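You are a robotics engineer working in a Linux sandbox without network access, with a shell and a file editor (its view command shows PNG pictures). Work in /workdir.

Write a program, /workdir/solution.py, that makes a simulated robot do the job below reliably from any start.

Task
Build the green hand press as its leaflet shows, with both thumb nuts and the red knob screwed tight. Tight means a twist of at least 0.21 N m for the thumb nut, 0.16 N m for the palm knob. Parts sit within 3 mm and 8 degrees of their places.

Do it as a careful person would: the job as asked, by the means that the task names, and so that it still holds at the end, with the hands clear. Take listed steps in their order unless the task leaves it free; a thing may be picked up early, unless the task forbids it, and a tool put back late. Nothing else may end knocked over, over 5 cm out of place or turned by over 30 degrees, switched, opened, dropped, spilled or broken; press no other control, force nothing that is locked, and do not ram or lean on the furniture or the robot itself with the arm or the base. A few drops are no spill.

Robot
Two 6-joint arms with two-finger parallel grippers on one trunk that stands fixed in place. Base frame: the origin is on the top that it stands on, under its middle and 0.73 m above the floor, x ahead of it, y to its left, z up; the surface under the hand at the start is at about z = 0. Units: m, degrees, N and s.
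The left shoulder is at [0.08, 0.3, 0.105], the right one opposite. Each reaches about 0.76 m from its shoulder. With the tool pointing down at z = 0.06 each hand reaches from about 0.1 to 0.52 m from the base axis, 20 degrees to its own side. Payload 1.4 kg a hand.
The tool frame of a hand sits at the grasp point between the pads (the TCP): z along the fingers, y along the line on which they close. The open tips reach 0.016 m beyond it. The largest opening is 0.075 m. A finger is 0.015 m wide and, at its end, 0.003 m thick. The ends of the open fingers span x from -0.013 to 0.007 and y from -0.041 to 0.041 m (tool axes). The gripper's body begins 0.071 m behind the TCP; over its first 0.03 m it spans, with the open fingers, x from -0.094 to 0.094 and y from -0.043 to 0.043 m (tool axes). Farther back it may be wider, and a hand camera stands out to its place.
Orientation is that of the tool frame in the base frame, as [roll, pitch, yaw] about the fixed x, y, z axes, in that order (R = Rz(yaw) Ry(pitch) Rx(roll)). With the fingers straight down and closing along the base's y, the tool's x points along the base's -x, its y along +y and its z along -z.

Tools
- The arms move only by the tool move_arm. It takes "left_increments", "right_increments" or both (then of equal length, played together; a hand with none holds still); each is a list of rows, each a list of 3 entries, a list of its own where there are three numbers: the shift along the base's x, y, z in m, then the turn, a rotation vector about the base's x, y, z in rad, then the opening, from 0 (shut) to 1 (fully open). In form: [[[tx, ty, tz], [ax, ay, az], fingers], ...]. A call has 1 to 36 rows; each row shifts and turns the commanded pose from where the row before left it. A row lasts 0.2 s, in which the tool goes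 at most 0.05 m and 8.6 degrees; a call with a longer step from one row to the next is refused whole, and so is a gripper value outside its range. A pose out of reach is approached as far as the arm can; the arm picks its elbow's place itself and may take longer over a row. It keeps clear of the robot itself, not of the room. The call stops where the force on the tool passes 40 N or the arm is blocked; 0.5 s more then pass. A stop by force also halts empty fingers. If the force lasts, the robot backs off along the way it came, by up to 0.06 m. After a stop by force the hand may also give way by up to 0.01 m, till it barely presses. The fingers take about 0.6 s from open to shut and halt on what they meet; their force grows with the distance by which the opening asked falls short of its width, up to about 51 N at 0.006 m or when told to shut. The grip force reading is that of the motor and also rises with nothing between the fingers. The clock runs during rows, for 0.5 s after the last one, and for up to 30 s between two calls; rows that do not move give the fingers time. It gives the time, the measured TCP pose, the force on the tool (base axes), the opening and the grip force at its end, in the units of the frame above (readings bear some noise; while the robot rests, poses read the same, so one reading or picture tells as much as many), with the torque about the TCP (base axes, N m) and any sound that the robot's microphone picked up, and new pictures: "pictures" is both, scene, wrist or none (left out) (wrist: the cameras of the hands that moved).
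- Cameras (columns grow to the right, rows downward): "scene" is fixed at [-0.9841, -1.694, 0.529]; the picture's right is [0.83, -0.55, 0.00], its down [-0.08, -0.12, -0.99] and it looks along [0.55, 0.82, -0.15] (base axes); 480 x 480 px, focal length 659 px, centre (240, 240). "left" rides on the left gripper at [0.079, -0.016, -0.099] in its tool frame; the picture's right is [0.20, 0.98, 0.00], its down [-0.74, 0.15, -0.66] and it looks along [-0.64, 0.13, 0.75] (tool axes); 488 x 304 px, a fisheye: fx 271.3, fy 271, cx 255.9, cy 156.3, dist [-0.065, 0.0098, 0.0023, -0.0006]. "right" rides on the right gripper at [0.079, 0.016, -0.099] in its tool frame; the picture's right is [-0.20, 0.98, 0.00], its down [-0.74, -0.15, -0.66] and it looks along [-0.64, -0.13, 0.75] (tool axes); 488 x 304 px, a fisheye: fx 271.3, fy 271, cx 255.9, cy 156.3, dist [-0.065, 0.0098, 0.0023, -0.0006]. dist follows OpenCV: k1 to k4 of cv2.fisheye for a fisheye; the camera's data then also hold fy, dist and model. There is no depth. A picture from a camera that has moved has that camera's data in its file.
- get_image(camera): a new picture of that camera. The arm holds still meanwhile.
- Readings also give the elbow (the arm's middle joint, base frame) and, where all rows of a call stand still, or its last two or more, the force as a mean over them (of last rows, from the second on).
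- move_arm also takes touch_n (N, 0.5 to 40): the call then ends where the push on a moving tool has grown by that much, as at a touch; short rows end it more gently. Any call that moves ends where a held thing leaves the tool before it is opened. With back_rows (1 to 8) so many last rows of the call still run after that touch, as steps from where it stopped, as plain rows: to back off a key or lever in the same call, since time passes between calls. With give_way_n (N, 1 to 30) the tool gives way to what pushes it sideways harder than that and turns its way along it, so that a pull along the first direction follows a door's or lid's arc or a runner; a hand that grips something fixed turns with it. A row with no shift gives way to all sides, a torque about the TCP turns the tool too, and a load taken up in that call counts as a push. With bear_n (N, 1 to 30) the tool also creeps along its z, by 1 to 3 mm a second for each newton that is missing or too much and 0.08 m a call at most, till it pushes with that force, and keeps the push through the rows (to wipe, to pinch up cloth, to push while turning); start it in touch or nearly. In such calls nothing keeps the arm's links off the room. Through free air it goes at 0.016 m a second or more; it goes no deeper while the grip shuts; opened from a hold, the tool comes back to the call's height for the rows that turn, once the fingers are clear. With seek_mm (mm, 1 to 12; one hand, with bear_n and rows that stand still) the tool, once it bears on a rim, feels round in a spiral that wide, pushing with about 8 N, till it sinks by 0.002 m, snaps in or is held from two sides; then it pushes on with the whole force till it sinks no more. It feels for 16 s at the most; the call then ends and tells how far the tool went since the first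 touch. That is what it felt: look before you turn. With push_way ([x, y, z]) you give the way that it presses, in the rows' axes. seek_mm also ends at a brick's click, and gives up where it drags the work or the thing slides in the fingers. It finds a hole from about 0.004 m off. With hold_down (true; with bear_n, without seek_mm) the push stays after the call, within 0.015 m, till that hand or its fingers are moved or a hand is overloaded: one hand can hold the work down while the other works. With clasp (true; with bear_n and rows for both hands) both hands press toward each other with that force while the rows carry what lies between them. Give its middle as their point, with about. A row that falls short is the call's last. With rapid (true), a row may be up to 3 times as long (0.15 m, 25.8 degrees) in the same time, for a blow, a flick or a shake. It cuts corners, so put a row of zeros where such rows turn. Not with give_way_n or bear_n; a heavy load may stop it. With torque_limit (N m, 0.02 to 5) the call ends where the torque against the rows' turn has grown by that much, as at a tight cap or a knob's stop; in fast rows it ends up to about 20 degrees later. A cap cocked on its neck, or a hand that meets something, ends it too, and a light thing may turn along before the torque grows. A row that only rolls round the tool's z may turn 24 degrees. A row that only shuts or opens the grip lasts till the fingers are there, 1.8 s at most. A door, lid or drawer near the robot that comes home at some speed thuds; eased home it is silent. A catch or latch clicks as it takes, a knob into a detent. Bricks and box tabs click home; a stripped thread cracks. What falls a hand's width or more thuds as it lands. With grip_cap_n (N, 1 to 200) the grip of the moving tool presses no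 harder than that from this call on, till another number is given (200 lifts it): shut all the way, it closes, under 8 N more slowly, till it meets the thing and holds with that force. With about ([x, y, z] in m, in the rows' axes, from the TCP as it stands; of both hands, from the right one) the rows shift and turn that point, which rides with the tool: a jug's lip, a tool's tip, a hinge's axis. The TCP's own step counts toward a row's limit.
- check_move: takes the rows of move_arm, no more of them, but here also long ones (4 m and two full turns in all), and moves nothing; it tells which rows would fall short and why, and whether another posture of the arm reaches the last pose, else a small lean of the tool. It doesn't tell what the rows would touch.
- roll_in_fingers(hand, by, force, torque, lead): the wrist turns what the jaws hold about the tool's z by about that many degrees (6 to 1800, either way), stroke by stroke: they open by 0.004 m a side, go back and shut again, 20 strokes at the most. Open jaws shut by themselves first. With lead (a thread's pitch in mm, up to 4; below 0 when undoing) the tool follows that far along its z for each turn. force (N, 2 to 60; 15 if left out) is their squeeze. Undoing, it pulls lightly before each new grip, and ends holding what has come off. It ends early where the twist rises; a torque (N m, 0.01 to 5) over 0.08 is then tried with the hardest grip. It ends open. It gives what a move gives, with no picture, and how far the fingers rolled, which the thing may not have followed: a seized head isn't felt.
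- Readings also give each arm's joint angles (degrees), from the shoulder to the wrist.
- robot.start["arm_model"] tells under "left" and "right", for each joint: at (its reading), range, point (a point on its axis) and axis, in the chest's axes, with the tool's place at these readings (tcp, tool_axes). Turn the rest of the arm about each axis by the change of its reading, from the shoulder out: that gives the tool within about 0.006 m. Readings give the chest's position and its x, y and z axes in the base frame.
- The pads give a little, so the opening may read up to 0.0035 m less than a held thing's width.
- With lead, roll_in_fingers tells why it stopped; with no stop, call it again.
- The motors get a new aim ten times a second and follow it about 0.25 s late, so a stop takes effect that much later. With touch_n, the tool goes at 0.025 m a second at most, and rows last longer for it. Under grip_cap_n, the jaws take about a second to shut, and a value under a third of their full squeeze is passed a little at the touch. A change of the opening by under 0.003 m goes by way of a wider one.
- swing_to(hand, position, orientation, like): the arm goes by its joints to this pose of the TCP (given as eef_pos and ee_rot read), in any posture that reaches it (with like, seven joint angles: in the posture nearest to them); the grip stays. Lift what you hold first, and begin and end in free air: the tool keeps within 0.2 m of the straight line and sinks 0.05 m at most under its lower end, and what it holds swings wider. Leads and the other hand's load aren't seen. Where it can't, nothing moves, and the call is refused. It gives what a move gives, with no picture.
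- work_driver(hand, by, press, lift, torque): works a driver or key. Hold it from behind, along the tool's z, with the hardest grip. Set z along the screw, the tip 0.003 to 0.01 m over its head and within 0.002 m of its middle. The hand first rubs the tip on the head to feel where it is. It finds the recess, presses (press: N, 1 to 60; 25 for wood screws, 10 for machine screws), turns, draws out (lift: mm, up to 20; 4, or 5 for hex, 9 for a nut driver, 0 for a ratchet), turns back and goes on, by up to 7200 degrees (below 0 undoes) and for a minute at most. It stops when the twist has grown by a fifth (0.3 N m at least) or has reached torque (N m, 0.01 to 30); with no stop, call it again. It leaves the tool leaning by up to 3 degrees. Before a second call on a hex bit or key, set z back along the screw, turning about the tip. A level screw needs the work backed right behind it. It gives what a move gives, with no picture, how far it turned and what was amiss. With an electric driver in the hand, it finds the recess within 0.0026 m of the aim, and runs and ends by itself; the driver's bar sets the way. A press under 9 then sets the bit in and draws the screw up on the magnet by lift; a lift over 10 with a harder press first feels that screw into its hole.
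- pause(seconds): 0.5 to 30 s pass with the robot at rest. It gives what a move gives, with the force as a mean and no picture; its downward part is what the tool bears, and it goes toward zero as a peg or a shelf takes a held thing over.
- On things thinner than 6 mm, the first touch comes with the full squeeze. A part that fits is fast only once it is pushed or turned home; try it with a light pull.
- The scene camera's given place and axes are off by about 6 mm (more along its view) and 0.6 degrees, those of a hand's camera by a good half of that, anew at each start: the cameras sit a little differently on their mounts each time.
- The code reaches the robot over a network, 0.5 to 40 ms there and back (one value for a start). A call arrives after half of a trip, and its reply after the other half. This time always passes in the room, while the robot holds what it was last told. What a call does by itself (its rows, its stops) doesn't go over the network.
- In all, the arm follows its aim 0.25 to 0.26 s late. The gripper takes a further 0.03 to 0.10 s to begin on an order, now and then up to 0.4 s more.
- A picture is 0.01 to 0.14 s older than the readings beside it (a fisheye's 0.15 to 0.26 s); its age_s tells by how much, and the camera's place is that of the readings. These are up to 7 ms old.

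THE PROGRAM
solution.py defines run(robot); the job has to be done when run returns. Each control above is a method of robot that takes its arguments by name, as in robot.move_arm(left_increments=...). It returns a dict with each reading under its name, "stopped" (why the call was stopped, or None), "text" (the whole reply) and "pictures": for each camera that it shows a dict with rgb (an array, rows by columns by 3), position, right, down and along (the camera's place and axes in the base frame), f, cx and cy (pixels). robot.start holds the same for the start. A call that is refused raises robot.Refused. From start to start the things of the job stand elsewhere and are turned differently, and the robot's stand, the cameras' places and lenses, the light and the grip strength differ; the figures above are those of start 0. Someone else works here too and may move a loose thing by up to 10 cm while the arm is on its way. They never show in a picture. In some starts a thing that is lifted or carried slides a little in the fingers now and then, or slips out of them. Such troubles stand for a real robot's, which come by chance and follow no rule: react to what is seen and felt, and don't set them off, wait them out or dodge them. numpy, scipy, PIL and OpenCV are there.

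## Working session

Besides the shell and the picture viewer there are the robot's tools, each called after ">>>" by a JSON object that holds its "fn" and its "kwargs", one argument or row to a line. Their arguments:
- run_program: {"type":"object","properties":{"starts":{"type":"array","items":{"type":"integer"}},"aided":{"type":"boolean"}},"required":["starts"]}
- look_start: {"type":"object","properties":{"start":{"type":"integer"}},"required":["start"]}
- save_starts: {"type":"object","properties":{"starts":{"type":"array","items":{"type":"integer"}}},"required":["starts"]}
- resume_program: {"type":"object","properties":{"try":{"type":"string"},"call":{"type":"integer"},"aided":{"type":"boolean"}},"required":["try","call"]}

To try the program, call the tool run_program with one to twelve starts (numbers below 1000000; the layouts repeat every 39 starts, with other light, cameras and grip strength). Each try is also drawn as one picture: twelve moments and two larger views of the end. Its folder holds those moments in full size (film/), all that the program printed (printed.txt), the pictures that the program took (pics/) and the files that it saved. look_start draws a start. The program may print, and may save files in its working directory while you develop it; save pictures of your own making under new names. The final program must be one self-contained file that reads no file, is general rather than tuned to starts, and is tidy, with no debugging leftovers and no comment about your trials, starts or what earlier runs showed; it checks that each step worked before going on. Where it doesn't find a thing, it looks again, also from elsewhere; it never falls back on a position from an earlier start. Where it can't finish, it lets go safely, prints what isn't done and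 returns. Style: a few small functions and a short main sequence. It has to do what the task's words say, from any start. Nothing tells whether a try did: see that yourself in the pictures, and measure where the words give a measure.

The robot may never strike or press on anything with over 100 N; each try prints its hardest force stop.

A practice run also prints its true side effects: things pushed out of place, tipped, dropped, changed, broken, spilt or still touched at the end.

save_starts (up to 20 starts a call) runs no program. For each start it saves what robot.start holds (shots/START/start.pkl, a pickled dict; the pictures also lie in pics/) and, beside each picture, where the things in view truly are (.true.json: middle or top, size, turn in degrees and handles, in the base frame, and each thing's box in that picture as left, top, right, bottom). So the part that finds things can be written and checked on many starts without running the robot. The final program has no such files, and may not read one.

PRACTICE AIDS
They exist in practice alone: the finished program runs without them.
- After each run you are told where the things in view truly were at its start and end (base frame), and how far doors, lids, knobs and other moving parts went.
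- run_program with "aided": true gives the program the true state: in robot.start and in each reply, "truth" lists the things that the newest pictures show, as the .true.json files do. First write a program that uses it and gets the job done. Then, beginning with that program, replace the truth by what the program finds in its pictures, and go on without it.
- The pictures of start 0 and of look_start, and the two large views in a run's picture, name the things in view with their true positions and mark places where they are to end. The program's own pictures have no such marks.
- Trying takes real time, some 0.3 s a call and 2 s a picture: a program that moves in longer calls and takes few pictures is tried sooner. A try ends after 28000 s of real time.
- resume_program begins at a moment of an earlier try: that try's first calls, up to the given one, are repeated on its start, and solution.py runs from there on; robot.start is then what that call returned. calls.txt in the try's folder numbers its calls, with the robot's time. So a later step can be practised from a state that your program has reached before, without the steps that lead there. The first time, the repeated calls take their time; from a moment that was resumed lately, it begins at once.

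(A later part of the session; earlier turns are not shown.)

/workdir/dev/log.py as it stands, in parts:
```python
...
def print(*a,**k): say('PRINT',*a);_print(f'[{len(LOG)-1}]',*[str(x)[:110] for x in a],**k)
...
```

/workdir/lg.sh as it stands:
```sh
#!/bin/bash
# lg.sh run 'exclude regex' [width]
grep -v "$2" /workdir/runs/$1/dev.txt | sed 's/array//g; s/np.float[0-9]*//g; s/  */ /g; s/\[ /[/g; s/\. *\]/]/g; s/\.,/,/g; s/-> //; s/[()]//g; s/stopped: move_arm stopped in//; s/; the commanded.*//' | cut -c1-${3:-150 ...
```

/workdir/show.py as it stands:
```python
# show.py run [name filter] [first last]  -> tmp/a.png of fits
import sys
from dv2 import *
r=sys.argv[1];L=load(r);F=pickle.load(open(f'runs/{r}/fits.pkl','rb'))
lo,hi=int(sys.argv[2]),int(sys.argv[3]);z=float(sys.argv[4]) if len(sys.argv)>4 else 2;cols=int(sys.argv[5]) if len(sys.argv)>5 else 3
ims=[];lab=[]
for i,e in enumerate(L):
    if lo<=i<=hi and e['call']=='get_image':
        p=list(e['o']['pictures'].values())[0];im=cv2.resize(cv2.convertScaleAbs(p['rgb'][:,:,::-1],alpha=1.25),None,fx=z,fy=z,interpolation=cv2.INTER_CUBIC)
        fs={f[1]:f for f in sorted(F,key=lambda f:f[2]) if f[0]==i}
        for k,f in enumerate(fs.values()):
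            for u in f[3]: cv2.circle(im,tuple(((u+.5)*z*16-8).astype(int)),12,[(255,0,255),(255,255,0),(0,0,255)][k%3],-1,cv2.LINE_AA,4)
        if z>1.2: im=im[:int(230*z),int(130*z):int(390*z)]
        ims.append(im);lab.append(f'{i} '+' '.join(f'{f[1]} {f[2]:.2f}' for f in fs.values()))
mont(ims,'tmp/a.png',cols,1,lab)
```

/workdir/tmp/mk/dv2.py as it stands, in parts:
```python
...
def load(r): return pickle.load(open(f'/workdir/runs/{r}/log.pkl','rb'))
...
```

```bash
cd /workdir; ./lg.sh 040_start148 'fit |settle' 230 | awk -F'[][]' '$2>=545 && $2<=665'; echo ------; ./lg.sh 040_start151 'fit |settle' 230 | awk -F'[][]' '$2>=635 && $2<=735'
```

```text
[545] swivel to 14: [-1.55 0.65 -1.61 7.06] F [-3.4 0.2 -0.3] T [-0.01, -0.21, 0.53] g 26.4/50.1 t951.7
[545] let_go 951.7
[549] fit base q0.76 n351 moved [-3.03 0.1 1.19 0.02 -0.01 -0.02]
[549] fit thumb nut q0.59 n53 moved [-0.15 0.29 0.69 -0.03 -0.07 0]
[549] on_press thumb nut [345.79 131.07 109.18] true [348, 133, 114], -40.0, 0 t955.4
[550] choose_grip thumb nut [155. 237.5] merit 6.4 pitch -5 at [-0.12 0. 18.55] q [-19.5 -18.26 136.26 69.84 -1.08 27.91] direct True
[553] fit thumb nut q0.79 n48 moved [-1.5 -0.85 1.89 0. -0.01 -0]
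[553] fit thumb nut q0.79 n48 moved [-2.57 -1.61 1.8 0. -0.01 -0]
[553] locate thumb nut [152.75 235.47 1.8 0. -0.01 10] true [154, 234, 7], -47.0, 0
[557] fit thumb nut q0.77 n52 moved [-1.22 -1.21 1.71 -0. -0.01 0]
[557] fit thumb nut q0.81 n52 moved [0.26 -0.03 0.58 0. -0.01 0]
[557] locate thumb nut [153.01 235.48 2.38 0.01 -0.02 10] true [154, 234, 7], -47.0, 0
[557] pick thumb nut 965.0
[560] settle 3 left [0.33 -0.9 0.7 ] [0.19 -0.17 1.32] F [0. 0. 0.5]
[566] PRINT the thumb nut slipped out of the fingers
[566] take_stock thumb nut 980.8
[566] retire 980.8
[571] fit base q0.78 n540 moved [-0.44 -0.31 0.72 -0.08 0.09 0.02]
[571] fit thumb nut q0.24 n48 moved [0.05 -0.1 0.06 0.01 0.01 0]
[571] fit thumb nut q0.24 n48 moved [-0.72 0.66 -3.9 -0.05 -0.06 0]
[571] fit thumb nut q0.21 n48 moved [-0.72 0.96 -4.3 -0.04 -0.05 0]
[571] on_press thumb nut False true [348, 133, 114], -40.0, 0 t990.2
[574] fit base q0.95 n65 moved [0.28 2.19 -0.99 0.19 -0.21 -0.01]
[574] fit thumb nut q0.15 n52 moved [-0.09 0.42 -2.24 -0.02 -0.01 -0]
[574] fit thumb nut q0.11 n79 moved [0.04 -0.14 0.72 0.02 0.01 -0]
[574] fit thumb nut q0.11 n80 moved [-0.15 0.2 -2.08 -0.01 -0.01 -0]
[574] on_press thumb nut False true [348, 133, 114], -40.0, 0 t997.9
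[595] find_parts wall 502.5 knob[285. 277.5] thumb nut[135. 295]
[596] choose_grip thumb nut [135. 295] merit -12.0 pitch -30 at [4.13 0. 18.36] q [15.07 0.23 133.46 79.36 -6.03 11.51] direct False
[596] inspect thumb nut thumb nut 1043.1
[606] fit thumb nut q0.27 n33 moved [-0.09 -2.28 -0.7 0.01 -0. -0]
[606] fit thumb nut q0.86 n30 moved [-2.05 3.49 0.05 0. -0.01 0]
[606] fit thumb nut q0.82 n43 moved [-0.07 -1.72 -0.34 -0. -0. -0]
[606] fit thumb nut q0.20 n37 moved [-1.19 -0.08 0.07 0. -0. 1.38]
[606] fit thumb nut q0.40 n34 moved [-0.19 -4.46 -0.53 0.01 -0. 0.71]
[606] fit thumb nut q0.42 n51 moved [0.29 0.45 0.07 0. 0.01 2.69]
[606] fit thumb nut q0.19 n36 moved [-0.23 -0.15 0.05 0. -0. 0.62]
[606] fit thumb nut q0.43 n36 moved [-2.66 -5.37 -0.81 0.01 -0.02 -0.53]
[606] fit thumb nut q0.38 n49 moved [0.31 0.49 0.02 -0. 0. 1.92]
[606] fit thumb nut q0.29 n34 moved [0.83 2.39 -0.65 -0. 0. 5.48]
[606] fit thumb nut q0.44 n36 moved [-1.18 -4.99 -0.08 0.01 -0.01 1.88]
[606] fit thumb nut q0.39 n50 moved [0.51 0.61 0.23 -0. 0. -4.06]
[606] fit thumb nut q0.43 n35 moved [4.71 -1.16 -1.84 0. 0.02 -0.17]
[606] fit thumb nut q0.31 n35 moved [-0.52 0.81 -0.18 -0. -0. -0.55]
[606] fit thumb nut q0.39 n45 moved [-1.41 0.26 0.07 -0. -0.01 3.59]
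[606] fit thumb nut q0.25 n37 moved [2.16 2.46 -0.15 -0. 0. 2.1 ]
[606] fit thumb nut q0.38 n30 moved [-0.37 0.14 -0.04 -0. -0. 0.52]
[606] fit thumb nut q0.38 n41 moved [-1.67 1.11 -0.02 -0. 0.01 -4.56]
[606] fit thumb nut q0.20 n37 moved [-1.87 -0.76 0.08 0. -0. -0.79]
[606] fit thumb nut q0.50 n30 moved [2.55 2.88 -0.54 -0. 0.01 -0.52]
[606] fit thumb nut q0.38 n41 moved [-0.08 -0.26 0.08 0. -0. 1.03]
[606] fit thumb nut q0.24 n36 moved [1.07 -0.05 -0.03 -0. -0. 0.76]
[606] fit thumb nut q0.36 n29 moved [2.27 3.45 -0.6 -0. 0. 0.89]
[606] fit thumb nut q0.35 n43 moved [-1.28 -0.52 0.02 0. -0.01 3.53]
[606] fit thumb nut q0.26 n45 moved [1.09 0.27 0.32 -0. 0. 0.97]
[606] fit thumb nut q0.39 n30 moved [-0.79 5.6 -0.13 -0.01 -0. 0.2 ]
[606] fit thumb nut q0.41 n41 moved [-1.55 -1.05 0.29 0. -0.01 2.69]
[606] fit thumb nut q0.25 n56 moved [-0.82 -3.87 -0.86 0. -0. 3.37]
[606] fit thumb nut q0.55 n29 moved [0.93 5.23 -0. -0.01 -0.01 2.27]
[606] fit thumb nut q0.46 n41 moved [-1.5 -0.63 0.34 0. -0.02 -4.7 ]
[606] fit thumb nut q0.30 n56 moved [-0.1 0.95 0.1 -0. 0.01 0.45]
[606] fit thumb nut q0.51 n29 moved [2.38 2.63 -0.12 -0. 0. 0.21]
[606] fit thumb nut q0.32 n40 moved [3.11 -0.93 -0.02 0. 0.01 -0.77]
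[606] fit thumb nut q0.26 n52 moved [-0.6 -1.27 -0.01 0. -0.01 1.1 ]
[606] fit thumb nut q0.39 n26 moved [2.43 -0.61 -0.29 0. 0.01 2.68]
[606] fit thumb nut q0.41 n41 moved [1.56 -1.24 -0.07 0. 0.01 -9.72]
[606] fit thumb nut q0.15 n46 moved [-0.14 0.6 -0.17 -0. 0. -2.43]
[606] fit thumb nut q0.36 n22 moved [0.74 -1.69 -0.29 0. 0. -2.54]
[606] fit thumb nut q0.31 n50 moved [0.67 0.19 0.19 0. 0. 3.89]
[606] fit thumb nut q0.76 n54 moved [-0.94 -5.41 -2.21 -0.02 0.01 -0]
[606] fit thumb nut q0.66 n47 moved [-2.92 2.69 0.27 0.01 -0.02 0]
[606] fit thumb nut q0.74 n69 moved [-0.9 -1.77 0.27 0. -0.02 -0]
[606] identify thumb nut~7 [133.15 292.28 0.27 0. -0.02 -0] true [133, 289, 7], 114.0, 180
[606] fit thumb nut q0.74 n69 moved [-1.53 -1.55 0.32 0. -0.02 -0]
[606] fit thumb nut q0.74 n69 moved [0.04 -0. 0.1 -0. -0.02 -0]
[606] locate thumb nut~7 [133.19 292.27 0.37 -0. -0.04 -0] true [133, 289, 7], 114.0, 180
[606] choose_grip thumb nut~7 [133.19 292.27] merit -12.3 pitch -35 at [-4.92 0. 18] q [8.99 5.57 130.61 82.23 -4.9 7.55] direct False
[606] pass_over thumb nut 1062.7
[607] choose_grip thumb nut~7 [133.19 292.27] merit -5.9 pitch 55 at [-8.77 -2.16 18.27] q [78.27 37.75 83.25 4.84 15.29 -1.31] direct False
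[607] PRINT the thumb nut is out of reach
[607] take_stock thumb nut 1076.3
[607] retire 1076.3
[612] fit base q0.78 n444 moved [1.31 -0.97 -0.03 -0.4 -0.44 0.09]
[612] fit thumb nut q0.17 n61 moved [0.11 -0.15 -1.12 0.01 0. 0]
[612] fit thumb nut q0.13 n70 moved [0.62 -0.14 -2.7 0.02 0.05 0]
[612] fit thumb nut q0.12 n81 moved [-0.95 0.11 4.69 -0.04 -0.08 0]
[612] on_press thumb nut False true [348, 133, 114], -40.0, 0 t1086.5
[615] fit base q0.81 n106 moved [-0.45 1.48 1.75 -0.11 -0.03 0.09]
[615] fit thumb nut q0.26 n37 moved [-0.57 0. -4.46 -0.01 -0.05 0]
[615] fit thumb nut q0.22 n51 moved [-0.5 -0.33 -4.88 0.02 -0.03 -0]
[615] fit thumb nut q0.16 n59 moved [-0.63 0.14 -4.34 -0.02 -0.06 0]
[615] on_press thumb nut False true [348, 133, 114], -40.0, 0 t1094.7
[645] find_parts wall 502.5 knob[285. 277.5] thumb nut[137.5 292.5]
[646] choose_grip thumb nut [137.5 292.5] merit -10.3 pitch -30 at [4.13 0. 18.36] q [14.2 0.58 133.09 79.27 -6.46 12.27] direct False
[646] inspect thumb nut thumb nut 1159.6
[657] fit thumb nut q0.70 n39 moved [-0.62 -0.82 0.07 -0. -0. -0]
[657] fit thumb nut q0.86 n38 moved [-1.15 3.41 -0.16 0.01 -0.01 0]
[657] fit thumb nut q0.86 n42 moved [-0.8 -1.38 -0.55 0.02 -0. 0]
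[657] fit thumb nut q0.37 n36 moved [-2.75 1.73 -0.05 -0. -0. 2.75]
[657] fit thumb nut q0.36 n44 moved [0.37 -5.39 -0.28 0.01 0. 2.13]
[657] fit thumb nut q0.35 n51 moved [-0.77 0.7 -0.31 -0. -0.01 0.76]
[657] fit thumb nut q0.32 n35 moved [-0.51 1.96 -0.02 -0. -0. -0.49]
[657] fit thumb nut q0.27 n44 moved [0.69 -0.74 -0. 0. -0. 1.98]
[657] fit thumb nut q0.42 n47 moved [-0.86 0.86 -0.17 -0. -0. -0.48]
[657] fit thumb nut q0.42 n37 moved [-0.71 1.28 0.03 -0. -0.01 0.94]
[657] fit thumb nut q0.31 n43 moved [-1. -1.12 -0.25 0. -0. 1.39]
[657] fit thumb nut q0.36 n45 moved [-1.52 0.89 0.02 -0. -0. -2.95]
[657] fit thumb nut q0.43 n37 moved [0.42 0.42 -0.07 -0. -0. -0.58]
[657] fit thumb nut q0.29 n40 moved [-0.75 1.36 -0.12 -0. 0. -0.82]
[657] fit thumb nut q0.49 n46 moved [-2.01 0.88 0.22 -0. -0. 0.44]
[657] fit thumb nut q0.42 n38 moved [0.25 -0.56 0.2 0. -0.01 0.22]
[657] fit thumb nut q0.29 n38 moved [1.47 3.68 -0.26 -0.01 -0. -1.07]
[657] fit thumb nut q0.34 n47 moved [-1.96 0.18 -0.11 -0. 0.01 0.18]
[657] fit thumb nut q0.35 n36 moved [-1.43 -1.17 -0. 0. -0. 1.24]
[657] fit thumb nut q0.25 n34 moved [3.17 4.07 -0.55 -0. -0. -3.95]
[657] fit thumb nut q0.34 n46 moved [-1.98 0.24 -0.01 -0. 0. -3.02]
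[657] fit thumb nut q0.39 n37 moved [-2.04 -1.29 0.12 0. -0. -3.43]
[657] fit thumb nut q0.37 n36 moved [-1.62 5.4 -0.22 -0.01 -0.01 -1.33]
[657] fit thumb nut q0.41 n44 moved [-2.26 -0.8 -0.27 0. 0. 3.36]
[657] fit thumb nut q0.31 n42 moved [0.58 -1.99 -0.04 0. 0.01 -0.75]
[657] fit thumb nut q0.40 n37 moved [1.48 4. -0.29 -0.01 -0.01 1.38]
[657] fit thumb nut q0.40 n42 moved [-2.19 -1.08 -0.2 0. -0.01 -0.57]
[657] fit thumb nut q0.33 n45 moved [-1.54 -1.42 -0.17 0. 0. 2]
[657] fit thumb nut q0.43 n35 moved [3.06 1.76 -0.22 -0. -0. 0.43]
[657] fit thumb nut q0.28 n43 moved [-0.62 -1.04 -0.1 0. -0. 1.15]
[657] fit thumb nut q0.38 n46 moved [-3.15 -0.46 -0.38 0. 0.01 -0.34]
[657] fit thumb nut q0.26 n33 moved [1.28 -1.05 -0.21 0. 0. -0.26]
[657] fit thumb nut q0.37 n52 moved [-0.87 -0.91 0.04 0. -0.01 -0.6 ]
[657] fit thumb nut q0.37 n46 moved [-1.07 0.8 -0.02 -0. -0. -2.27]
[657] fit thumb nut q0.38 n33 moved [0.92 -3.08 -0.37 0. -0. -0.51]
[657] fit thumb nut q0.29 n56 moved [0.14 -0.49 0.1 0. 0.01 2.93]
[657] fit thumb nut q0.31 n43 moved [0.34 1.41 -0.07 -0. -0. -1.34]
[657] fit thumb nut q0.43 n39 moved [-2.91 -3.31 -0.38 0. -0.01 -4.25]
[657] fit thumb nut q0.35 n55 moved [0.03 -0.47 0.14 0. 0.01 5.04]
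[657] fit thumb nut q0.52 n62 moved [-0.58 0.21 0.4 -0.01 -0. -0]
[657] fit thumb nut q0.63 n60 moved [-1.77 2.76 0.1 0.02 -0.02 -0]
[657] fit thumb nut q0.87 n72 moved [-1.3 -1.1 -1.08 -0. -0.02 0]
[657] identify thumb nut~7 [132.75 290.45 -1.08 -0. -0.02 0] true [133, 289, 7], 114.0, 180
[657] fit thumb nut q0.88 n72 moved [-1.55 -1.55 -1.08 -0. -0.02 0]
[657] fit thumb nut q0.88 n72 moved [-0.09 0.06 -0.74 -0.01 -0.01 0]
[657] locate thumb nut~7 [132.66 290.51 -1.82 -0.01 -0.03 0] true [133, 289, 7], 114.0, 180
[657] choose_grip thumb nut~7 [132.66 290.51] merit -10.3 pitch -20 at [2.48 -2.46 19.97] q [-7.28 -7.18 133.88 79.13 4.56 18.16] direct False
[657] pass_over thumb nut 1182.0
[658] choose_grip thumb nut~7 [132.66 290.51] merit -8.0 pitch 55 at [8.77 2.16 18.27] q [78.28 37.5 84.18 4.16 15.29 -1.33] direct False
[658] PRINT the thumb nut is out of reach
[658] take_stock thumb nut 1192.4
[658] retire 1192.4
[663] fit base q0.73 n555 moved [0.41 -0.97 0.06 -0.31 -0.16 -0.19]
[663] fit thumb nut q0.28 n71 moved [0.64 -0.45 -0.6 0.03 0.04 0]
[663] fit thumb nut q0.31 n76 moved [0.9 -0.71 -0.02 0.08 0.05 0]
[663] fit thumb nut q0.30 n77 moved [0.91 -0.99 -2.18 0.1 0.05 0]
[663] on_press thumb nut False true [348, 133, 114], -40.0, 0 t1201.5
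------
[635] swivel to 18: [-2.92 0.35 0.73 8.04] F [-0.5 -1.8 0.5] T [-0.02, 0.0, 0.31] g 26.4/50.9 t1071.2
[636] swivel to 20: [-2.43 0.21 0.15 9.94] F [-0.6 -2.1 -1] T [-0.02, 0.05, 0.35] g 26.4/50.7 t1072.3
[637] swivel to 22: [-3.56 0.2 0.37 11.74] F [-1. -0.6 -0.2] T [-0.01, 0.06, 0.35] g 26.4/50.9 t1073.5
[638] swivel to 24: [-3.26 0.26 0.39 13.44] F [-1.5 -1.1 -0.3] T [0.03, -0.2, 0.42] g 26.4/50.8 t1074.7
[639] swivel to 26: [-2.9 0.32 0.21 15.04] F [0. -2.5 0.5] T [0.01, 0.09, 0.41] g 26.4/51.1 t1075.8
[640] swivel to 28: [-3.58 0.68 0.33 16.84] F [-1.6 -1.1 0.1] T [-0.01, -0.13, 0.49] g 26.4/50.5 t1077.0
[641] swivel to 30: [-3.61 0.74 0.34 18.64] F [-2. -0.3 0.1] T [-0.06, -0.18, 0.53] g 26.4/50.9 t1078.2
[641] let_go 1078.2
[645] fit base q0.73 n357 moved [0.15 -0.12 1.74 -0.41 -0.36 0.09]
[645] fit thumb nut q0.46 n51 moved [-0.15 -0.12 -0.92 0.01 -0.02 -0]
[645] on_press thumb nut [347.73 333.22 109.39] true [348, 333, 114], 19.0, 0 t1081.9
[646] choose_grip thumb nut [292.5 460] merit 6.2 pitch -10 at [0.75 -1.74 19.87] q [50.94 3.95 118.2 63.48 -12.14 105.9 ] direct True
[651] fit thumb nut q0.69 n45 moved [-1.03 0.29 -0.85 -0.02 0.02 -0]
[651] fit thumb nut q0.68 n45 moved [0.34 -0.57 -0.93 -0.01 0.03 -0]
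[651] locate thumb nut [292.42 460.92 -0.85 -0.02 0.02 160] true [293, 459, 7], -123.0, 0
[655] fit thumb nut q0.73 n44 moved [-1.06 0.77 -1.95 -0.02 0.03 -0]
[655] fit thumb nut q0.79 n44 moved [0.43 -0.14 -1.53 -0.01 0.03 0]
[655] locate thumb nut [292.06 461.2 -2.39 -0.03 0.05 160] true [293, 459, 7], -123.0, 0
[655] pick thumb nut 1095.9
[658] settle 3 left [-0.1 -0.17 0.84] [-0.27 -0.01 0.94] F [0.1 -0.1 0.8]
[660] let_go 1107.1
[662] PRINT the hand did not get down to the thumb nut
[662] take_stock thumb nut 1109.8
[662] retire 1109.8
[682] find_parts wall 702.5 knob[115. 462.5] thumb nut[292.5 465]
[683] choose_grip thumb nut [292.5 465] merit 3.4 pitch -5 at [-0.12 0. 18.55] q [47.23 4.49 115.86 59.63 -4.31 79.4 ] direct True
[687] fit thumb nut q0.75 n43 moved [-0.85 -1.27 -1. -0. 0.03 -0]
[687] fit thumb nut q0.77 n43 moved [-2.83 1.65 -1.11 -0.01 0.03 -0]
[687] locate thumb nut [293.05 461.77 -1.11 -0.01 0.03 130] true [293, 459, 7], -123.0, 0
[689] pick thumb nut 1160.3
[691] settle 2 left [0.33 -0.03 0.69] [-0.42 0.19 0.47] F [0.4 -0.4 0.6]
[693]  row 2 left hand: the force on the tool passed its limit at 47 N the readings are from after the stop
[693] let_go 1167.3
[695] PRINT the hand did not get down to the thumb nut
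[695] take_stock thumb nut 1170.0
[695] retire 1170.0
[711] find_parts wall 702.5 knob[115. 462.5] thumb nut[292.5 465]
[712] choose_grip thumb nut [292.5 465] merit 6.2 pitch -10 at [0.75 1.74 19.87] q [50.51 -6.49 128.38 47.47 -9.5 86.14] direct True
[715] fit thumb nut q0.66 n47 moved [0.24 -1.92 -0.67 -0. 0.02 -0]
[715] fit thumb nut q0.68 n47 moved [-1.21 1.33 -0.85 -0. 0.02 -0]
[715] locate thumb nut [292.57 463.21 -0.85 -0. 0.02 140] true [293, 459, 7], -123.0, 0
[719] fit thumb nut q0.76 n49 moved [-0.77 -1.19 -0.92 -0. 0.02 0]
[719] fit thumb nut q0.75 n49 moved [-0.5 0.17 -0.52 -0. 0.01 0]
[719] locate thumb nut [292.97 462.67 -0.92 -0. 0.02 140] true [293, 459, 7], -123.0, 0
[719] pick thumb nut 1215.1
[723] settle 4 left [-0.09 -0.31 -0.14] [-0.18 0.19 -0.15] F [-0.6 -0.3 -1.1]
[733] fit thumb nut q0.57 n63 moved [0.89 0.09 0.67 -0. 0. -0]
[733] fit thumb nut q0.57 n63 moved [0.65 0.07 0.99 0.02 0.38 0]
[733] fit thumb nut q0.08 n63 moved [0.32 0.04 -0. -0.01 3.26 -0]
[733] fit thumb nut q0.31 n51 moved [-2.5 0.07 -3.95 -0.02 17.2 -0]
[733] fit thumb nut q0.55 n64 moved [-4.46 0.33 4.05 -0.06 3.21 -0]
[733] fit thumb nut q0.57 n63 moved [-1.93 0.2 4.63 -0.03 -6.43 0]
[733] fit thumb nut q0.39 n66 moved [3.1 -0.13 -1.83 0.02 -3.62 -0]
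[733] fit thumb nut q0.41 n75 moved [2.56 -0.37 3.92 0.07 -5.13 -0]
[733] fit thumb nut q0.14 n68 moved [-0.31 0.11 -0.56 -0.03 -0.43 0]
[733] fit thumb nut q0.17 n69 moved [2.16 -0.01 -0.34 -0. -3.35 0]
[733] fit base q0.55 n368 moved [-1.88 1.33 1.89 -0.06 -0.04 -0.2 ]
[733] sight [4.39 -2.82 129.89 -1.18 -1.49 0.04] F [-1.5 -0.8 -0.9] true [350, 447, 140], -164.0, 5 t1238.6 in hand [-4.7 0.1 20.95 -179.95 10.7 -179.95] gap 26.4
[733] next_aside 0 [0. 0. 0]
```

```bash
cd /workdir; export OMP_NUM_THREADS=1; cat > tmp/p1.py <<'EOF'
import pickle,sys,numpy as np
np.set_printoptions(precision=3,suppress=True,linewidth=200)
L=pickle.load(open(f'runs/{sys.argv[1]}/log.pkl','rb'))
for i in range(int(sys.argv[2]),int(sys.argv[3])+1):
    l=L[i];o=l['o'];k=l['k']
    if l['call'] in('move_arm',):
        r=k.get('left_increments')
        print(i,len(r),np.sum([x[0] for x in r],0),np.sum([x[1] for x in r],0),'->',o['left_eef_pos'],o['left_ee_rot'],o['left_joint angles'],'F',o['left_force'],o['stopped'])
        for key in o:
            if 'reach' in key: print('   ',key,o[key])
    else: print(i,l['call'])
if len(sys.argv)>4: print(L[int(sys.argv[4])]['o']['text']); print(L[0]['o']['arm_model']['left'])
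EOF
python3 tmp/p1.py 040_start152 360 374 369 | cut -c1-420; echo; python3 tmp/p1.py 040_start151 656 662;  python3 tmp/p1.py 040_start151 688 695
```

```text
360 7 [ 0.002 -0.002 -0.017] [0.008 0.011 0.049] -> [0.4441, -0.0005, 0.0451] [177.8, 7.4, 126.2] [39.4, 61.6, 0.0, 28.8, 81.9, 90.3, -14.2] F [-0.4, 0.2, -0.7] None
361 13 [ 0.    -0.    -0.005] [ 0. -0. -0.] -> [0.4341, 0.0086, 0.0368] [178.4, 4.0, 126.8] [39.4, 61.0, 0.0, 32.1, 82.6, 90.6, -13.8] F [3.1, -2.2, -0.3] None
362 13 [-0.005  0.004  0.003] [0.018 0.018 0.002] -> [0.4335, 0.0089, 0.0388] [178.2, 4.0, 126.9] [39.5, 60.8, 0.0, 32.2, 82.8, 90.8, -13.6] F [2.4, -1.0, -0.1] None
363 13 [-0.005  0.004  0.001] [ 0.017  0.021 -0.   ] -> [0.4341, 0.0085, 0.0434] [178.1, 4.6, 126.9] [39.4, 60.1, 0.0, 32.2, 82.8, 90.7, -13.6] F [-3.2, 1.4, -0.5] None
364 13 [-0.005  0.004 -0.003] [ 0.023  0.028 -0.   ] -> [0.428, 0.0151, 0.0394] [178.6, 2.5, 127.1] [39.3, 59.7, 0.0, 34.3, 83.2, 90.8, -13.6] F [1.9, -1.8, -0.1] None
    left hand out of reach, approached as far as the arm can row 1 (row 1: joint 4 at its end (1 is at the shoulder); short by 0.006 m and 2.0 degrees)
365 4 [ 0.    -0.002 -0.017] [ 0.001  0.002 -0.003] -> [0.4177, 0.0214, 0.0268] [179.4, -0.8, 126.9] [39.5, 59.8, 0.0, 37.4, 83.4, 90.8, -13.6] F [1.4, -0.1, 0.1] None
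366 2 [ 0.003 -0.003 -0.003] [-0. -0.  0.] -> [0.4273, 0.0129, 0.0237] [178.9, 1.2, 126.9] [39.6, 61.8, 0.0, 33.9, 82.8, 90.8, -13.6] F [-3.2, 1.7, -0.6] None
367 2 [0. 0. 0.] [-0. -0.  0.] -> [0.4288, 0.0109, 0.0238] [179.0, 1.7, 127.0] [39.5, 62.2, 0.0, 33.2, 82.7, 90.6, -13.5] F [-4.6, 3.6, 1.0] None
368 16 [ 0.006 -0.01   0.048] [ 0.012 -0.163  0.293] -> [0.4273, 0.0109, 0.029] [178.9, 2.0, 126.9] [39.6, 61.4, 0.0, 33.5, 83.0, 90.6, -13.4] F [-0.1, 1.0, -4.8] None
    left hand out of reach, approached as far as the arm can row 2 (row 2: joint 4 at its end (1 is at the shoulder); short by 0.011 m and 0.0 degrees)
369 2 [-0.    0.    0.02] [-0.007 -0.009 -0.   ] -> [0.4332, 0.0066, 0.0376] [178.4, 4.1, 126.9] [39.6, 61.1, 0.0, 31.8, 82.7, 90.6, -13.4] F [0.1, 0.6, -4.1] None
    left hand out of reach, approached as far as the arm can row 1 (row 1: joint 4 at its end (1 is at the shoulder); short by 0.011 m and 0.0 degrees)

656 8 [-0.001  0.001 -0.021] [ 0.    -0.001 -0.   ] -> [0.2845, 0.4586, 0.0416] [169.7, -9.6, -15.9] [-51.4, 4.3, 0.0, 122.6, 59.1, 77.3, 111.1] F [-0.1, -0.4, 1.2] None
657 13 [-0.    -0.    -0.005] [ 0.  0. -0.] -> [0.2843, 0.4585, 0.0364] [169.7, -9.6, -16.6] [-51.4, 5.0, 0.0, 123.1, 58.0, 77.3, 110.4] F [0.1, 1.3, 0.4] None
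658 13 [ 0.002  0.002 -0.002] [ 0.018 -0.014 -0.078] -> [0.2869, 0.4602, 0.0354] [170.9, -10.2, -20.8] [-51.3, 6.0, 0.0, 122.3, 57.4, 77.6, 106.4] F [0.1, -0.1, 0.8] None
659 5 [-0.    -0.    -0.019] [-0.  0.  0.] -> [0.2868, 0.4582, 0.0206] [170.2, -10.5, -20.9] [-51.4, 7.8, 0.0, 124.2, 54.3, 77.1, 106.1] F [-5.1, -0.1, 13.3] None
660 2 [ 0.     0.002 -0.003] [ 0.  0. -0.] -> [0.2863, 0.4585, 0.0198] [169.7, -10.9, -20.8] [-51.7, 8.3, 0.0, 124.0, 54.5, 76.6, 105.7] F [-7.5, 2.1, 22.2] None
661 2 [0. 0. 0.] [ 0.  0. -0.] -> [0.2863, 0.4585, 0.0198] [169.7, -10.9, -20.8] [-51.7, 8.3, 0.0, 124.0, 54.5, 76.6, 105.7] F [-7.9, 2.6, 21.2] None
662 6 [-0.    -0.003  0.051] [-0.028 -0.005  0.013] -> [0.2884, 0.4599, 0.0614] [169.8, -11.1, -20.6] [-51.7, 4.7, 0.0, 117.8, 64.1, 76.5, 105.9] F [-0.3, -0.3, -0.8] None
688 check_move
689 3 [-0.   -0.   -0.05] [-0.  0.  0.] -> [0.2859, 0.4614, 0.0596] [-179.7, -4.1, -52.9] [-47.0, 4.2, 0.0, 116.2, 60.0, 85.9, 80.1] F [-0.6, -0.1, 0.0] None
690 4 [ 0.    -0.003 -0.02 ] [-0.001 -0.     0.   ] -> [0.2865, 0.4601, 0.0389] [-179.5, -4.1, -53.1] [-46.7, 5.5, 0.0, 119.7, 55.0, 85.9, 80.2] F [-0.1, -0.8, 0.3] None
691 13 [-0.    -0.    -0.005] [ 0.  0. -0.] -> [0.288, 0.4602, 0.0351] [-179.6, -4.5, -52.9] [-46.7, 6.2, 0.0, 119.9, 54.2, 85.5, 80.4] F [0.4, -0.4, 0.6] None
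692 5 [-0.    -0.    -0.019] [-0.  0.  0.] -> [0.2851, 0.4564, 0.0264] [-179.8, -5.8, -52.5] [-47.4, 6.4, 0.0, 122.2, 52.2, 84.2, 80.1] F [-12.7, 6.2, 36.4] None
693 2 [ 0.002  0.003 -0.003] [-0. -0.  0.] -> [0.2869, 0.4586, 0.0319] [-178.9, -6.0, -52.4] [-47.6, 5.7, 0.0, 121.6, 52.6, 83.9, 80.0] F [-4.3, 3.5, 18.0] stopped in row 2 (left hand): the force on the tool passed its limit at 47 N (the readings are from after the stop); the commanded pose is now the measured one
694 2 [0. 0. 0.] [-0.  0.  0.] -> [0.2868, 0.4585, 0.0319] [-178.9, -6.0, -52.4] [-47.6, 5.7, 0.0, 121.6, 52.6, 83.9, 80.0] F [-4.9, 3.8, 17.9] None
695 6 [0.    0.    0.043] [ 0. -0. -0.] -> [0.2867, 0.4562, 0.0673] [-179.8, -6.1, -52.5] [-47.3, 3.5, 0.0, 115.5, 61.8, 84.0, 80.2] F [0.1, 1.0, -1.4] NoneTraceback (most recent call last):
  File "/workdir/tmp/p1.py", line 8, in <module>
    print(i,len(r),np.sum([x[0] for x in r],0),np.sum([x[1] for x in r],0),'->',o['left_eef_pos'],o['left_ee_rot'],o['left_joint angles'],'F',o['left_force'],o['stopped'])
            ~~~^^^
TypeError: object of type 'NoneType' has no len()
```

```bash
cd /workdir; export OMP_NUM_THREADS=1; python3 show.py 040_start151 648 690 1 3; echo ok
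```

```text
ok
```

View /workdir/tmp/a.png

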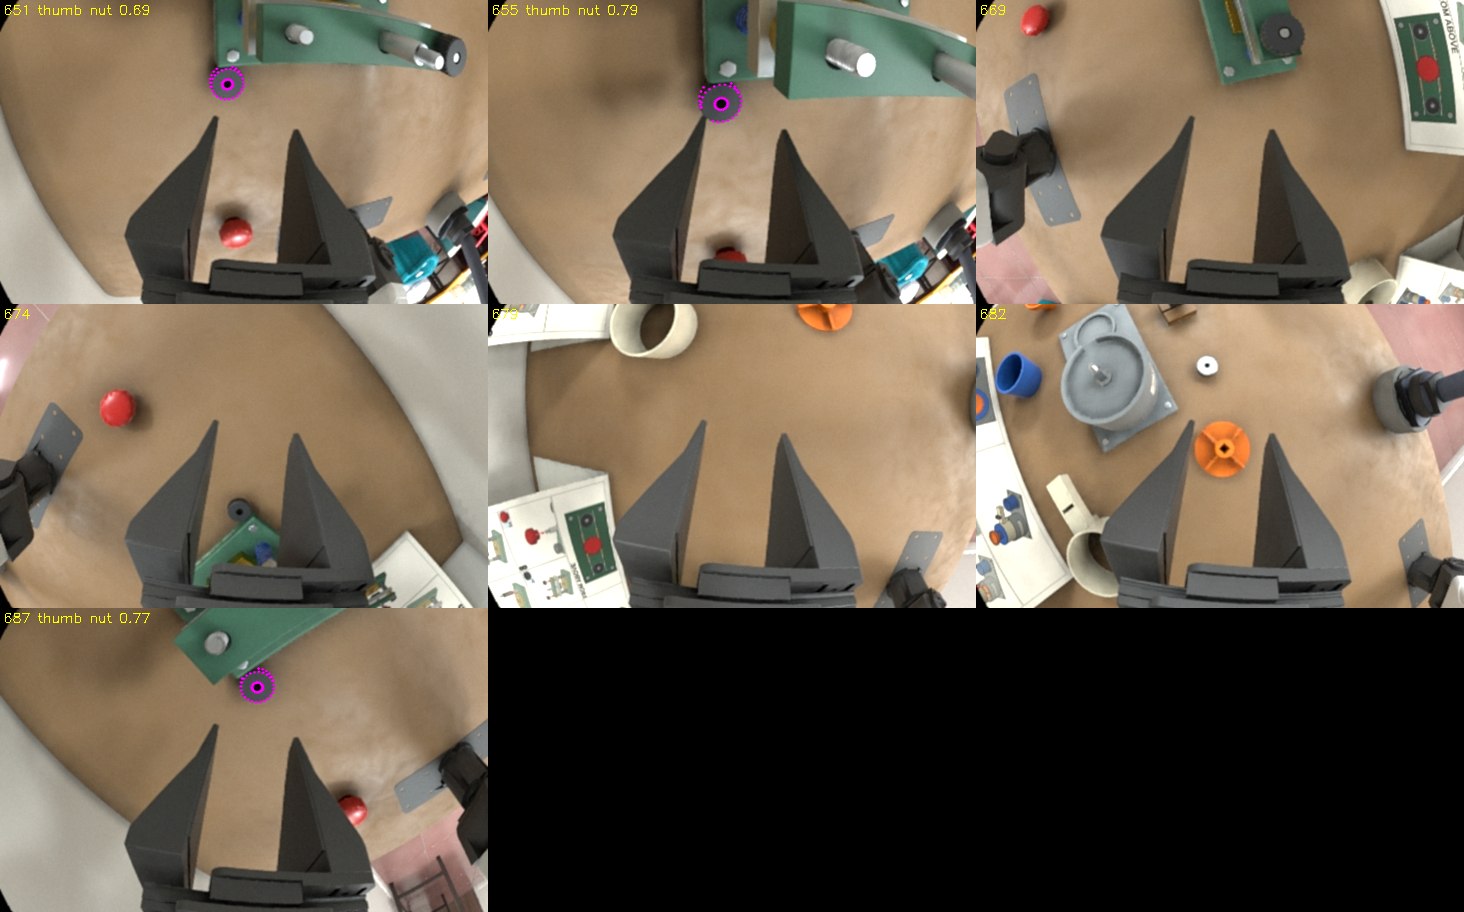

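```bash
cd /workdir; export OMP_NUM_THREADS=1; sed -i "s/r=k.get('left_increments')/r=k.get('left_increments') or [[[0,0,0],[0,0,0],0]]/" tmp/p1.py; python3 tmp/p1.py 040_start152 346 359 369 | cut -c1-700; python3 tmp/p1.py 040_start152 370 387 | cut -c1-250 | grep -v '^[0-9]* 1 \[0 0 0\]'| head -30
```

```text
346 2 [0. 0. 0.] [ 0.  0. -0.] -> [0.3456, 0.2412, 0.0992] [179.4, 6.1, 168.5] [11.9, 8.4, 0.0, 100.7, 64.8, 90.7, 0.4] F [0.8, 0.2, 0.7] None
347 8 [-0.    -0.     0.062] [-0.004  0.003 -0.   ] -> [0.3467, 0.2409, 0.161] [179.4, 6.7, 168.4] [12.0, 8.5, 0.0, 86.5, 78.3, 90.7, 0.4] F [-0.5, 1.0, -1.6] None
348 pause
349 get_image
350 2 [0. 0. 0.] [-0.  0.  0.] -> [0.3465, 0.2419, 0.1608] [179.5, 6.6, 168.7] [11.7, 8.5, 0.0, 86.4, 78.4, 90.6, 0.4] F [-0.8, -0.4, -1.4] None
351 3 [ 0.006 -0.001  0.02 ] [-0.039 -0.128  0.015] -> [0.3528, 0.2419, 0.1795] [179.8, 13.3, 169.1] [11.3, 4.3, 0.0, 86.8, 75.6, 90.3, 0.4] F [1.2, -1.6, 0.6] None
352 9 [ 0.067 -0.22  -0.042] [ 0.085 -0.005 -0.786] -> [0.4324, 0.009, 0.141] [175.2, 15.4, 123.7] [39.6, 47.8, 0.0, 32.4, 83.8, 90.2, -16.1] F [-0.7, 0.7, -1.3] None
353 2 [ 0.006 -0.005 -0.016] [0.014 0.016 0.   ] -> [0.4424, 0.0017, 0.1257] [175.1, 15.4, 123.4] [39.5, 51.3, 0.0, 29.5, 83.0, 90.2, -16.5] F [-2.7, 0.9, -1.6] None
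354 pause
355 get_image
356 check_move
357 3 [ 0.001 -0.001 -0.061] [0.079 0.101 0.004] -> [0.4424, 0.0013, 0.0608] [177.5, 8.3, 123.9] [39.5, 59.1, 0.0, 30.0, 82.3, 90.1, -16.5] F [-3.4, 1.9, -0.4] None
358 pause
359 get_image
clock: 614.6
left_eef_pos: [0.4332, 0.0066, 0.0376]
left_ee_rot: [178.4, 4.1, 126.9]
left_force: [0.1, 0.6, -4.1]
left_wrist_torque: [-0.12, -0.14, 0.01]
left_finger_gap: 0.0279
left_finger_force: 51.0
left_joint angles: [39.6, 61.1, 0.0, 31.8, 82.7, 90.6, -13.4]
left_elbow: [0.253, 0.1401, 0.233]
left hand out of reach, approached as far as the arm can: row 1 (row 1: joint 4 at its end (1 is at the shoulder); short by 0.011 m and 0.0 degrees)
right_eef_pos: [0.2712, -0.2984, 0.2336]
right_ee_rot: [179.9, 35.0, -180.0]
right_force: [0.8, -0.4, 0.7]
right_wrist_torque: [-0.03, 0.0, -0.01]
right_finger_gap: 0.075
right_finger_force: 0.0
right_joint angles: [0.5, -29.9, 0.0, 104.8, 70.0, 90.2, 0.4]
right_elbow: [-0.0519, -0.301, 0.3341]
left joints allow a turn about the tool's z of: [100.0, -130.0]
chest position: [0.0001, -0.0001, 0.1051]
chest axes: [[1.0, 0.0, 0.0], [0.0, 1.0, 0.0], [0.0, 0.0, 1.0]]
{'at': [0.25, 24.53, 0.0, 76.11, 78.86, 89.63, 0.68], 'range': [[-148.0, 173.0], [-88.0, 118.0], [0.0, 0.0], [2.0, 175.0], [-88.0, 88.0], [2.0, 178.0], [-118.0, 118.0]], 'point': [[0.06, 0.3, -0.0409], [0.08, 0.2999, 0.0], [0.08, 0.2999, 0.0], [0.1896, 0.2994, 0.2402], [0.4415, 0.2983, 0.2539], [0.4816, 0.2982, 0.1803], [0.4424, 0.2981, 0.1446]], 'axis': [[0.0, 0.0, -1.0], [0.0043, 1.0, 0.0], [0.0, 0.0, 0.0], [0.0043, 1.0, 0.0], [0.0043, 1.0, 0.0], [1.0, -0.0043, 0.0087], [-0.0086, 0.0066, 0.9999]], 'slides': [False, False, False, False, False, False, False], 'tcp': [0.3995, 0.2969, 0.0133], 'tool_axes': [[-0.9999, -0.0076, -0.0086], [-0.0075, 1.0, -0.0066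], [0.0086, -0.0066, -0.9999]]}
371 2 [-0.    0.    0.01] [ 0.  0. -0.] -> [0.4289, 0.009, 0.041] [178.5, 3.5, 126.8] [39.7, 60.1, 0.0, 33.1, 83.1, 90.7, -13.5] F [1.9, -1.5, -3.2] None
    left hand out of reach, approached as far as the arm can row 1 (row 1: joint 4 at its end (1 is at the shoulder); short by 0.007 m and 0.0 degrees)
373 2 [-0.    0.    0.02] [-0.009 -0.012 -0.   ] -> [0.4249, 0.0129, 0.0506] [178.5, 3.5, 126.8] [39.7, 57.9, 0.0, 34.9, 83.4, 90.6, -13.4] F [0.3, 0.3, -4.2] None
    left hand out of reach, approached as far as the arm can row 1 (row 1: joint 4 at its end (1 is at the shoulder); short by 0.011 m and 0.0 degrees)
375 2 [-0.    0.    0.02] [-0.009 -0.012 -0.   ] -> [0.4247, 0.0126, 0.0598] [178.3, 4.4, 126.9] [39.7, 56.7, 0.0, 35.0, 83.6, 90.6, -13.4] F [2.1, -1.4, -3.4] None
    left hand out of reach, approached as far as the arm can row 1 (row 1: joint 4 at its end (1 is at the shoulder); short by 0.011 m and 0.0 degrees)
377 2 [-0.    0.    0.02] [-0.011 -0.014 -0.001] -> [0.423, 0.0151, 0.0689] [178.2, 4.8, 126.9] [39.6, 55.1, 0.0, 35.8, 83.9, 90.6, -13.4] F [2.6, -1.4, -3.1] None
    left hand out of reach, approached as far as the arm can row 1 (row 1: joint 4 at its end (1 is at the shoulder); short by 0.011 m and 0.0 degrees)
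379 2 [-0.    0.    0.02] [-0.013 -0.016 -0.001] -> [0.4209, 0.0159, 0.0789] [178.0, 5.6, 126.8] [39.7, 53.4, 0.0, 36.6, 84.1, 90.6, -13.4] F [2.3, -1.9, -2.9] None
    left hand out of reach, approached as far as the arm can row 1 (row 1: joint 4 at its end (1 is at the shoulder); short by 0.011 m and 0.0 degrees)
381 2 [-0.    0.    0.02] [-0.014 -0.017 -0.001] -> [0.4194, 0.0164, 0.0893] [177.7, 6.5, 126.7] [39.8, 51.9, 0.0, 37.0, 84.3, 90.7, -13.4] F [1.2, -0.9, -3.7] None
    left hand out of reach, approached as far as the arm can row 1 (row 1: joint 4 at its end (1 is at the shoulder); short by 0.011 m and 0.0 degrees)
383 2 [-0.    0.    0.02] [-0.015 -0.019 -0.001] -> [0.415, 0.0202, 0.0976] [177.7, 6.6, 126.7] [39.8, 49.9, 0.0, 38.7, 84.4, 90.7, -13.4] F [-0.3, 0.0, -5.4] None
    left hand out of reach, approached as far as the arm can row 1 (row 1: joint 4 at its end (1 is at the shoulder); short by 0.011 m and 0.0 degrees)
385 2 [-0.    0.    0.03] [-0.031 -0.039 -0.001] -> [0.4146, 0.0214, 0.1177] [177.1, 9.0, 126.7] [39.7, 47.2, 0.0, 38.8, 84.6, 90.7, -13.4] F [-0.3, 0.2, -4.9] None
    left hand out of reach, approached as far as the arm can row 1 (row 1: joint 4 at its end (1 is at the shoulder); short by 0.012 m and 1.0 degrees)
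387 2 [-0.    0.    0.01] [-0.003 -0.004 -0.   ] -> [0.4121, 0.0218, 0.1207] [177.0, 9.0, 126.6] [39.9, 46.5, 0.0, 39.3, 84.8, 90.8, -13.4] F [1.5, -1.2, -2.6] None
    left hand out of reach, approached as far as the arm can row 1 (row 1: joint 4 at its end (1 is at the shoulder); short by 0.007 m and 0.0 degrees)
```

```bash
cd /workdir; export OMP_NUM_THREADS=1; cat > tmp/p2.py <<'EOF'
import pickle,sys,numpy as np,glob,re
np.set_printoptions(precision=1,suppress=True,linewidth=200)
for d in sorted(glob.glob('runs/040_*')+glob.glob('runs/037_*')):
    L=pickle.load(open(d+'/log.pkl','rb'))
    cal=[l for l in open(d+'/dev.txt') if '-> calibrate' in l][0].split('calibrate')[1].split(']')[0]
    J=np.array([l['o']['left_joint angles'] for l in L if 'left_joint angles' in l['o']])
    n=sum(any('out of reach' in k for k in l['o']) for l in L)
    print(d[5:],cal,'| max wrist',np.sort(J[:,4])[-3:],'min elbow',J[:,3].min(),'max',J[:,3].max(),'w5',J[:,5].min(),J[:,5].max(),'w6',J[:,6].min(),J[:,6].max(),'oor',n,'start',J[0,3:5],L[0]['o']['arm_model']['left']['at'][3:5])
EOF
python3 tmp/p2.py
```

```text
037_start81  [-0.   -1.33 -0.23 -1.51 -0.96  5.48 | max wrist [83.7 83.8 83.8] min elbow 44.4 max 117.3 w5 34.5 145.2 w6 -111.3 110.9 oor 0 start [73.1 81.7] [73.06, 81.71]
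037_start84  [-0.   -1.72 -0.31  2.45 -0.56  1.35 | max wrist [87.5 87.5 87.5] min elbow 29.2 max 135.2 w5 39.4 146.4 w6 -111.7 108.7 oor 4 start [75.6 79.4] [75.58, 79.37]
037_start85  [ 0.   -1.3  -0.09  0.49 -0.98 -4.09 | max wrist [87.7 87.7 87.8] min elbow 20.2 max 142.0 w5 35.2 135.1 w6 -107.5 107.9 oor 0 start [73.  81.7] [73.01, 81.74]
037_start86  [ 0.   -1.65 -0.16  0.7   0.6   1.27 | max wrist [87.6 87.6 87.6] min elbow 37.4 max 140.6 w5 49.2 145.2 w6 -103.4 102.8 oor 1 start [73.1 81.7] [73.06, 81.7]
037_start87  [ 0.   -1.56 -0.02 -0.33  2.48 -0.38 | max wrist [89.8 90.1 90.1] min elbow 37.9 max 145.4 w5 37.1 136.9 w6 -109.6 109.7 oor 1 start [72.9 81.7] [72.91, 81.73]
037_start88  [-0.   -1.23 -0.19 -1.35  1.39 -2.72 | max wrist [88.1 88.1 88.1] min elbow 40.8 max 153.0 w5 35.0 135.2 w6 -101.3 108.0 oor 1 start [75.2 79.6] [75.2, 79.65]
037_start89  [ 0.   -0.99 -0.18  0.47 -1.02 -0.75 | max wrist [87.5 87.5 87.6] min elbow 23.3 max 142.6 w5 35.3 125.2 w6 -101.8 113.7 oor 0 start [73.  81.7] [73.03, 81.71]
037_start90  [ 0.   -1.33 -0.21  4.79  2.1  -0.59 | max wrist [86.7 86.7 87. ] min elbow 25.6 max 146.0 w5 42.6 136.1 w6 -107.5 102.7 oor 60 start [78.2 76.8] [78.17, 76.75]
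037_start93  [ 0.   -1.38 -0.13 -2.45  0.92  0.8  | max wrist [88.3 88.6 88.6] min elbow 37.7 max 146.5 w5 49.3 123.9 w6 -104.8 102.8 oor 0 start [73.1 81.7] [73.07, 81.69]
037_start94  [-0.   -1.58 -0.21 -0.26  1.56  1.89 | max wrist [88.  88.4 88.4] min elbow 42.2 max 137.6 w5 35.1 139.5 w6 -109.4 107.3 oor 0 start [72.2 82.4] [72.24, 82.42]
037_start95  [ 0.   -1.09 -0.21  0.84  2.05  3.58 | max wrist [87.7 87.7 87.8] min elbow 51.8 max 141.3 w5 49.4 123.9 w6 -106.1 103.0 oor 0 start [73.2 81.7] [73.16, 81.71]
037_start97  [ 0.   -1.64 -0.17  2.81 -0.62 -1.34 | max wrist [87.4 87.4 87.4] min elbow 15.4 max 147.5 w5 37.2 142.3 w6 -109.4 113.5 oor 1 start [75.9 79. ] [75.91, 78.98]
040_start139  [-0.   -1.57 -0.08 -2.13  3.29 -2.01 | max wrist [87.5 87.5 87.6] min elbow 25.8 max 137.5 w5 32.8 139.8 w6 -102.1 109.4 oor 0 start [73.1 81.7] [73.06, 81.65]
040_start140  [ 0.   -1.63 -0.28 -2.55  1.67 -0.5  | max wrist [87.5 87.6 87.6] min elbow 24.4 max 137.1 w5 42.7 147.8 w6 -101.4 103.0 oor 0 start [74.4 80.5] [74.38, 80.49]
040_start141  [ 0.   -1.52 -0.22 -1.66 -0.63  1.09 | max wrist [87.6 87.6 87.6] min elbow 43.1 max 151.8 w5 34.5 144.0 w6 -114.0 111.1 oor 0 start [73.  81.7] [72.98, 81.74]
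040_start142  [ 0.   -1.61 -0.19 -0.91 -0.46  1.75 | max wrist [87.6 87.6 87.6] min elbow 29.7 max 140.7 w5 49.4 135.6 w6 -103.0 108.8 oor 0 start [73.  81.8] [72.97, 81.77]
040_start143  [ 0.   -1.6  -0.12  2.26  0.32 -0.97 | max wrist [87.5 87.5 87.6] min elbow 41.9 max 149.6 w5 36.9 144.1 w6 -107.4 106.8 oor 0 start [75.6 79.4] [75.58, 79.43]
040_start145  [ 0.   -1.51 -0.13 -0.3   1.06 -1.17 | max wrist [87.6 87.6 87.6] min elbow 63.6 max 139.4 w5 44.8 145.6 w6 -98.6 106.4 oor 0 start [72.9 81.9] [72.89, 81.93]
040_start146  [ 0.   -1.62 -0.23 -2.82  1.06  1.73 | max wrist [87.6 87.7 88.3] min elbow 29.5 max 143.7 w5 37.1 123.8 w6 -105.3 103.0 oor 0 start [73.  81.8] [73.01, 81.81]
040_start147  [ 0.   -1.58 -0.11  0.67  0.37 -2.52 | max wrist [87.7 87.7 87.9] min elbow 24.8 max 144.4 w5 49.7 146.8 w6 -109.3 108.2 oor 1 start [72.9 81.8] [72.94, 81.79]
040_start148  [-0.   -1.33 -0.11 -2.8  -1.47  1.5  | max wrist [87.6 87.6 87.6] min elbow 27.8 max 144.2 w5 35.4 142.3 w6 -113.8 113.8 oor 0 start [72.9 81.7] [72.93, 81.74]
040_start151  [-0.   -1.63 -0.18  1.18 -0.83  3.34 | max wrist [87.5 87.5 87.5] min elbow 36.7 max 145.8 w5 44.2 141.2 w6 -102.1 116.4 oor 0 start [73.  81.7] [73.03, 81.72]
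040_start152  [ 0.   -1.32 -0.11  2.84 -0.53  0.89 | max wrist [86.9 87.  87. ] min elbow 28.8 max 134.0 w5 35.0 144.3 w6 -110.7 108.1 oor 16 start [76.1 78.9] [76.11, 78.86]
040_start154  [ 0.   -1.35 -0.16 -2.15 -0.47  2.77 | max wrist [87.9 87.9 87.9] min elbow 21.8 max 141.1 w5 35.3 135.1 w6 -105.7 108.8 oor 1 start [73.  81.7] [73.01, 81.67]
```

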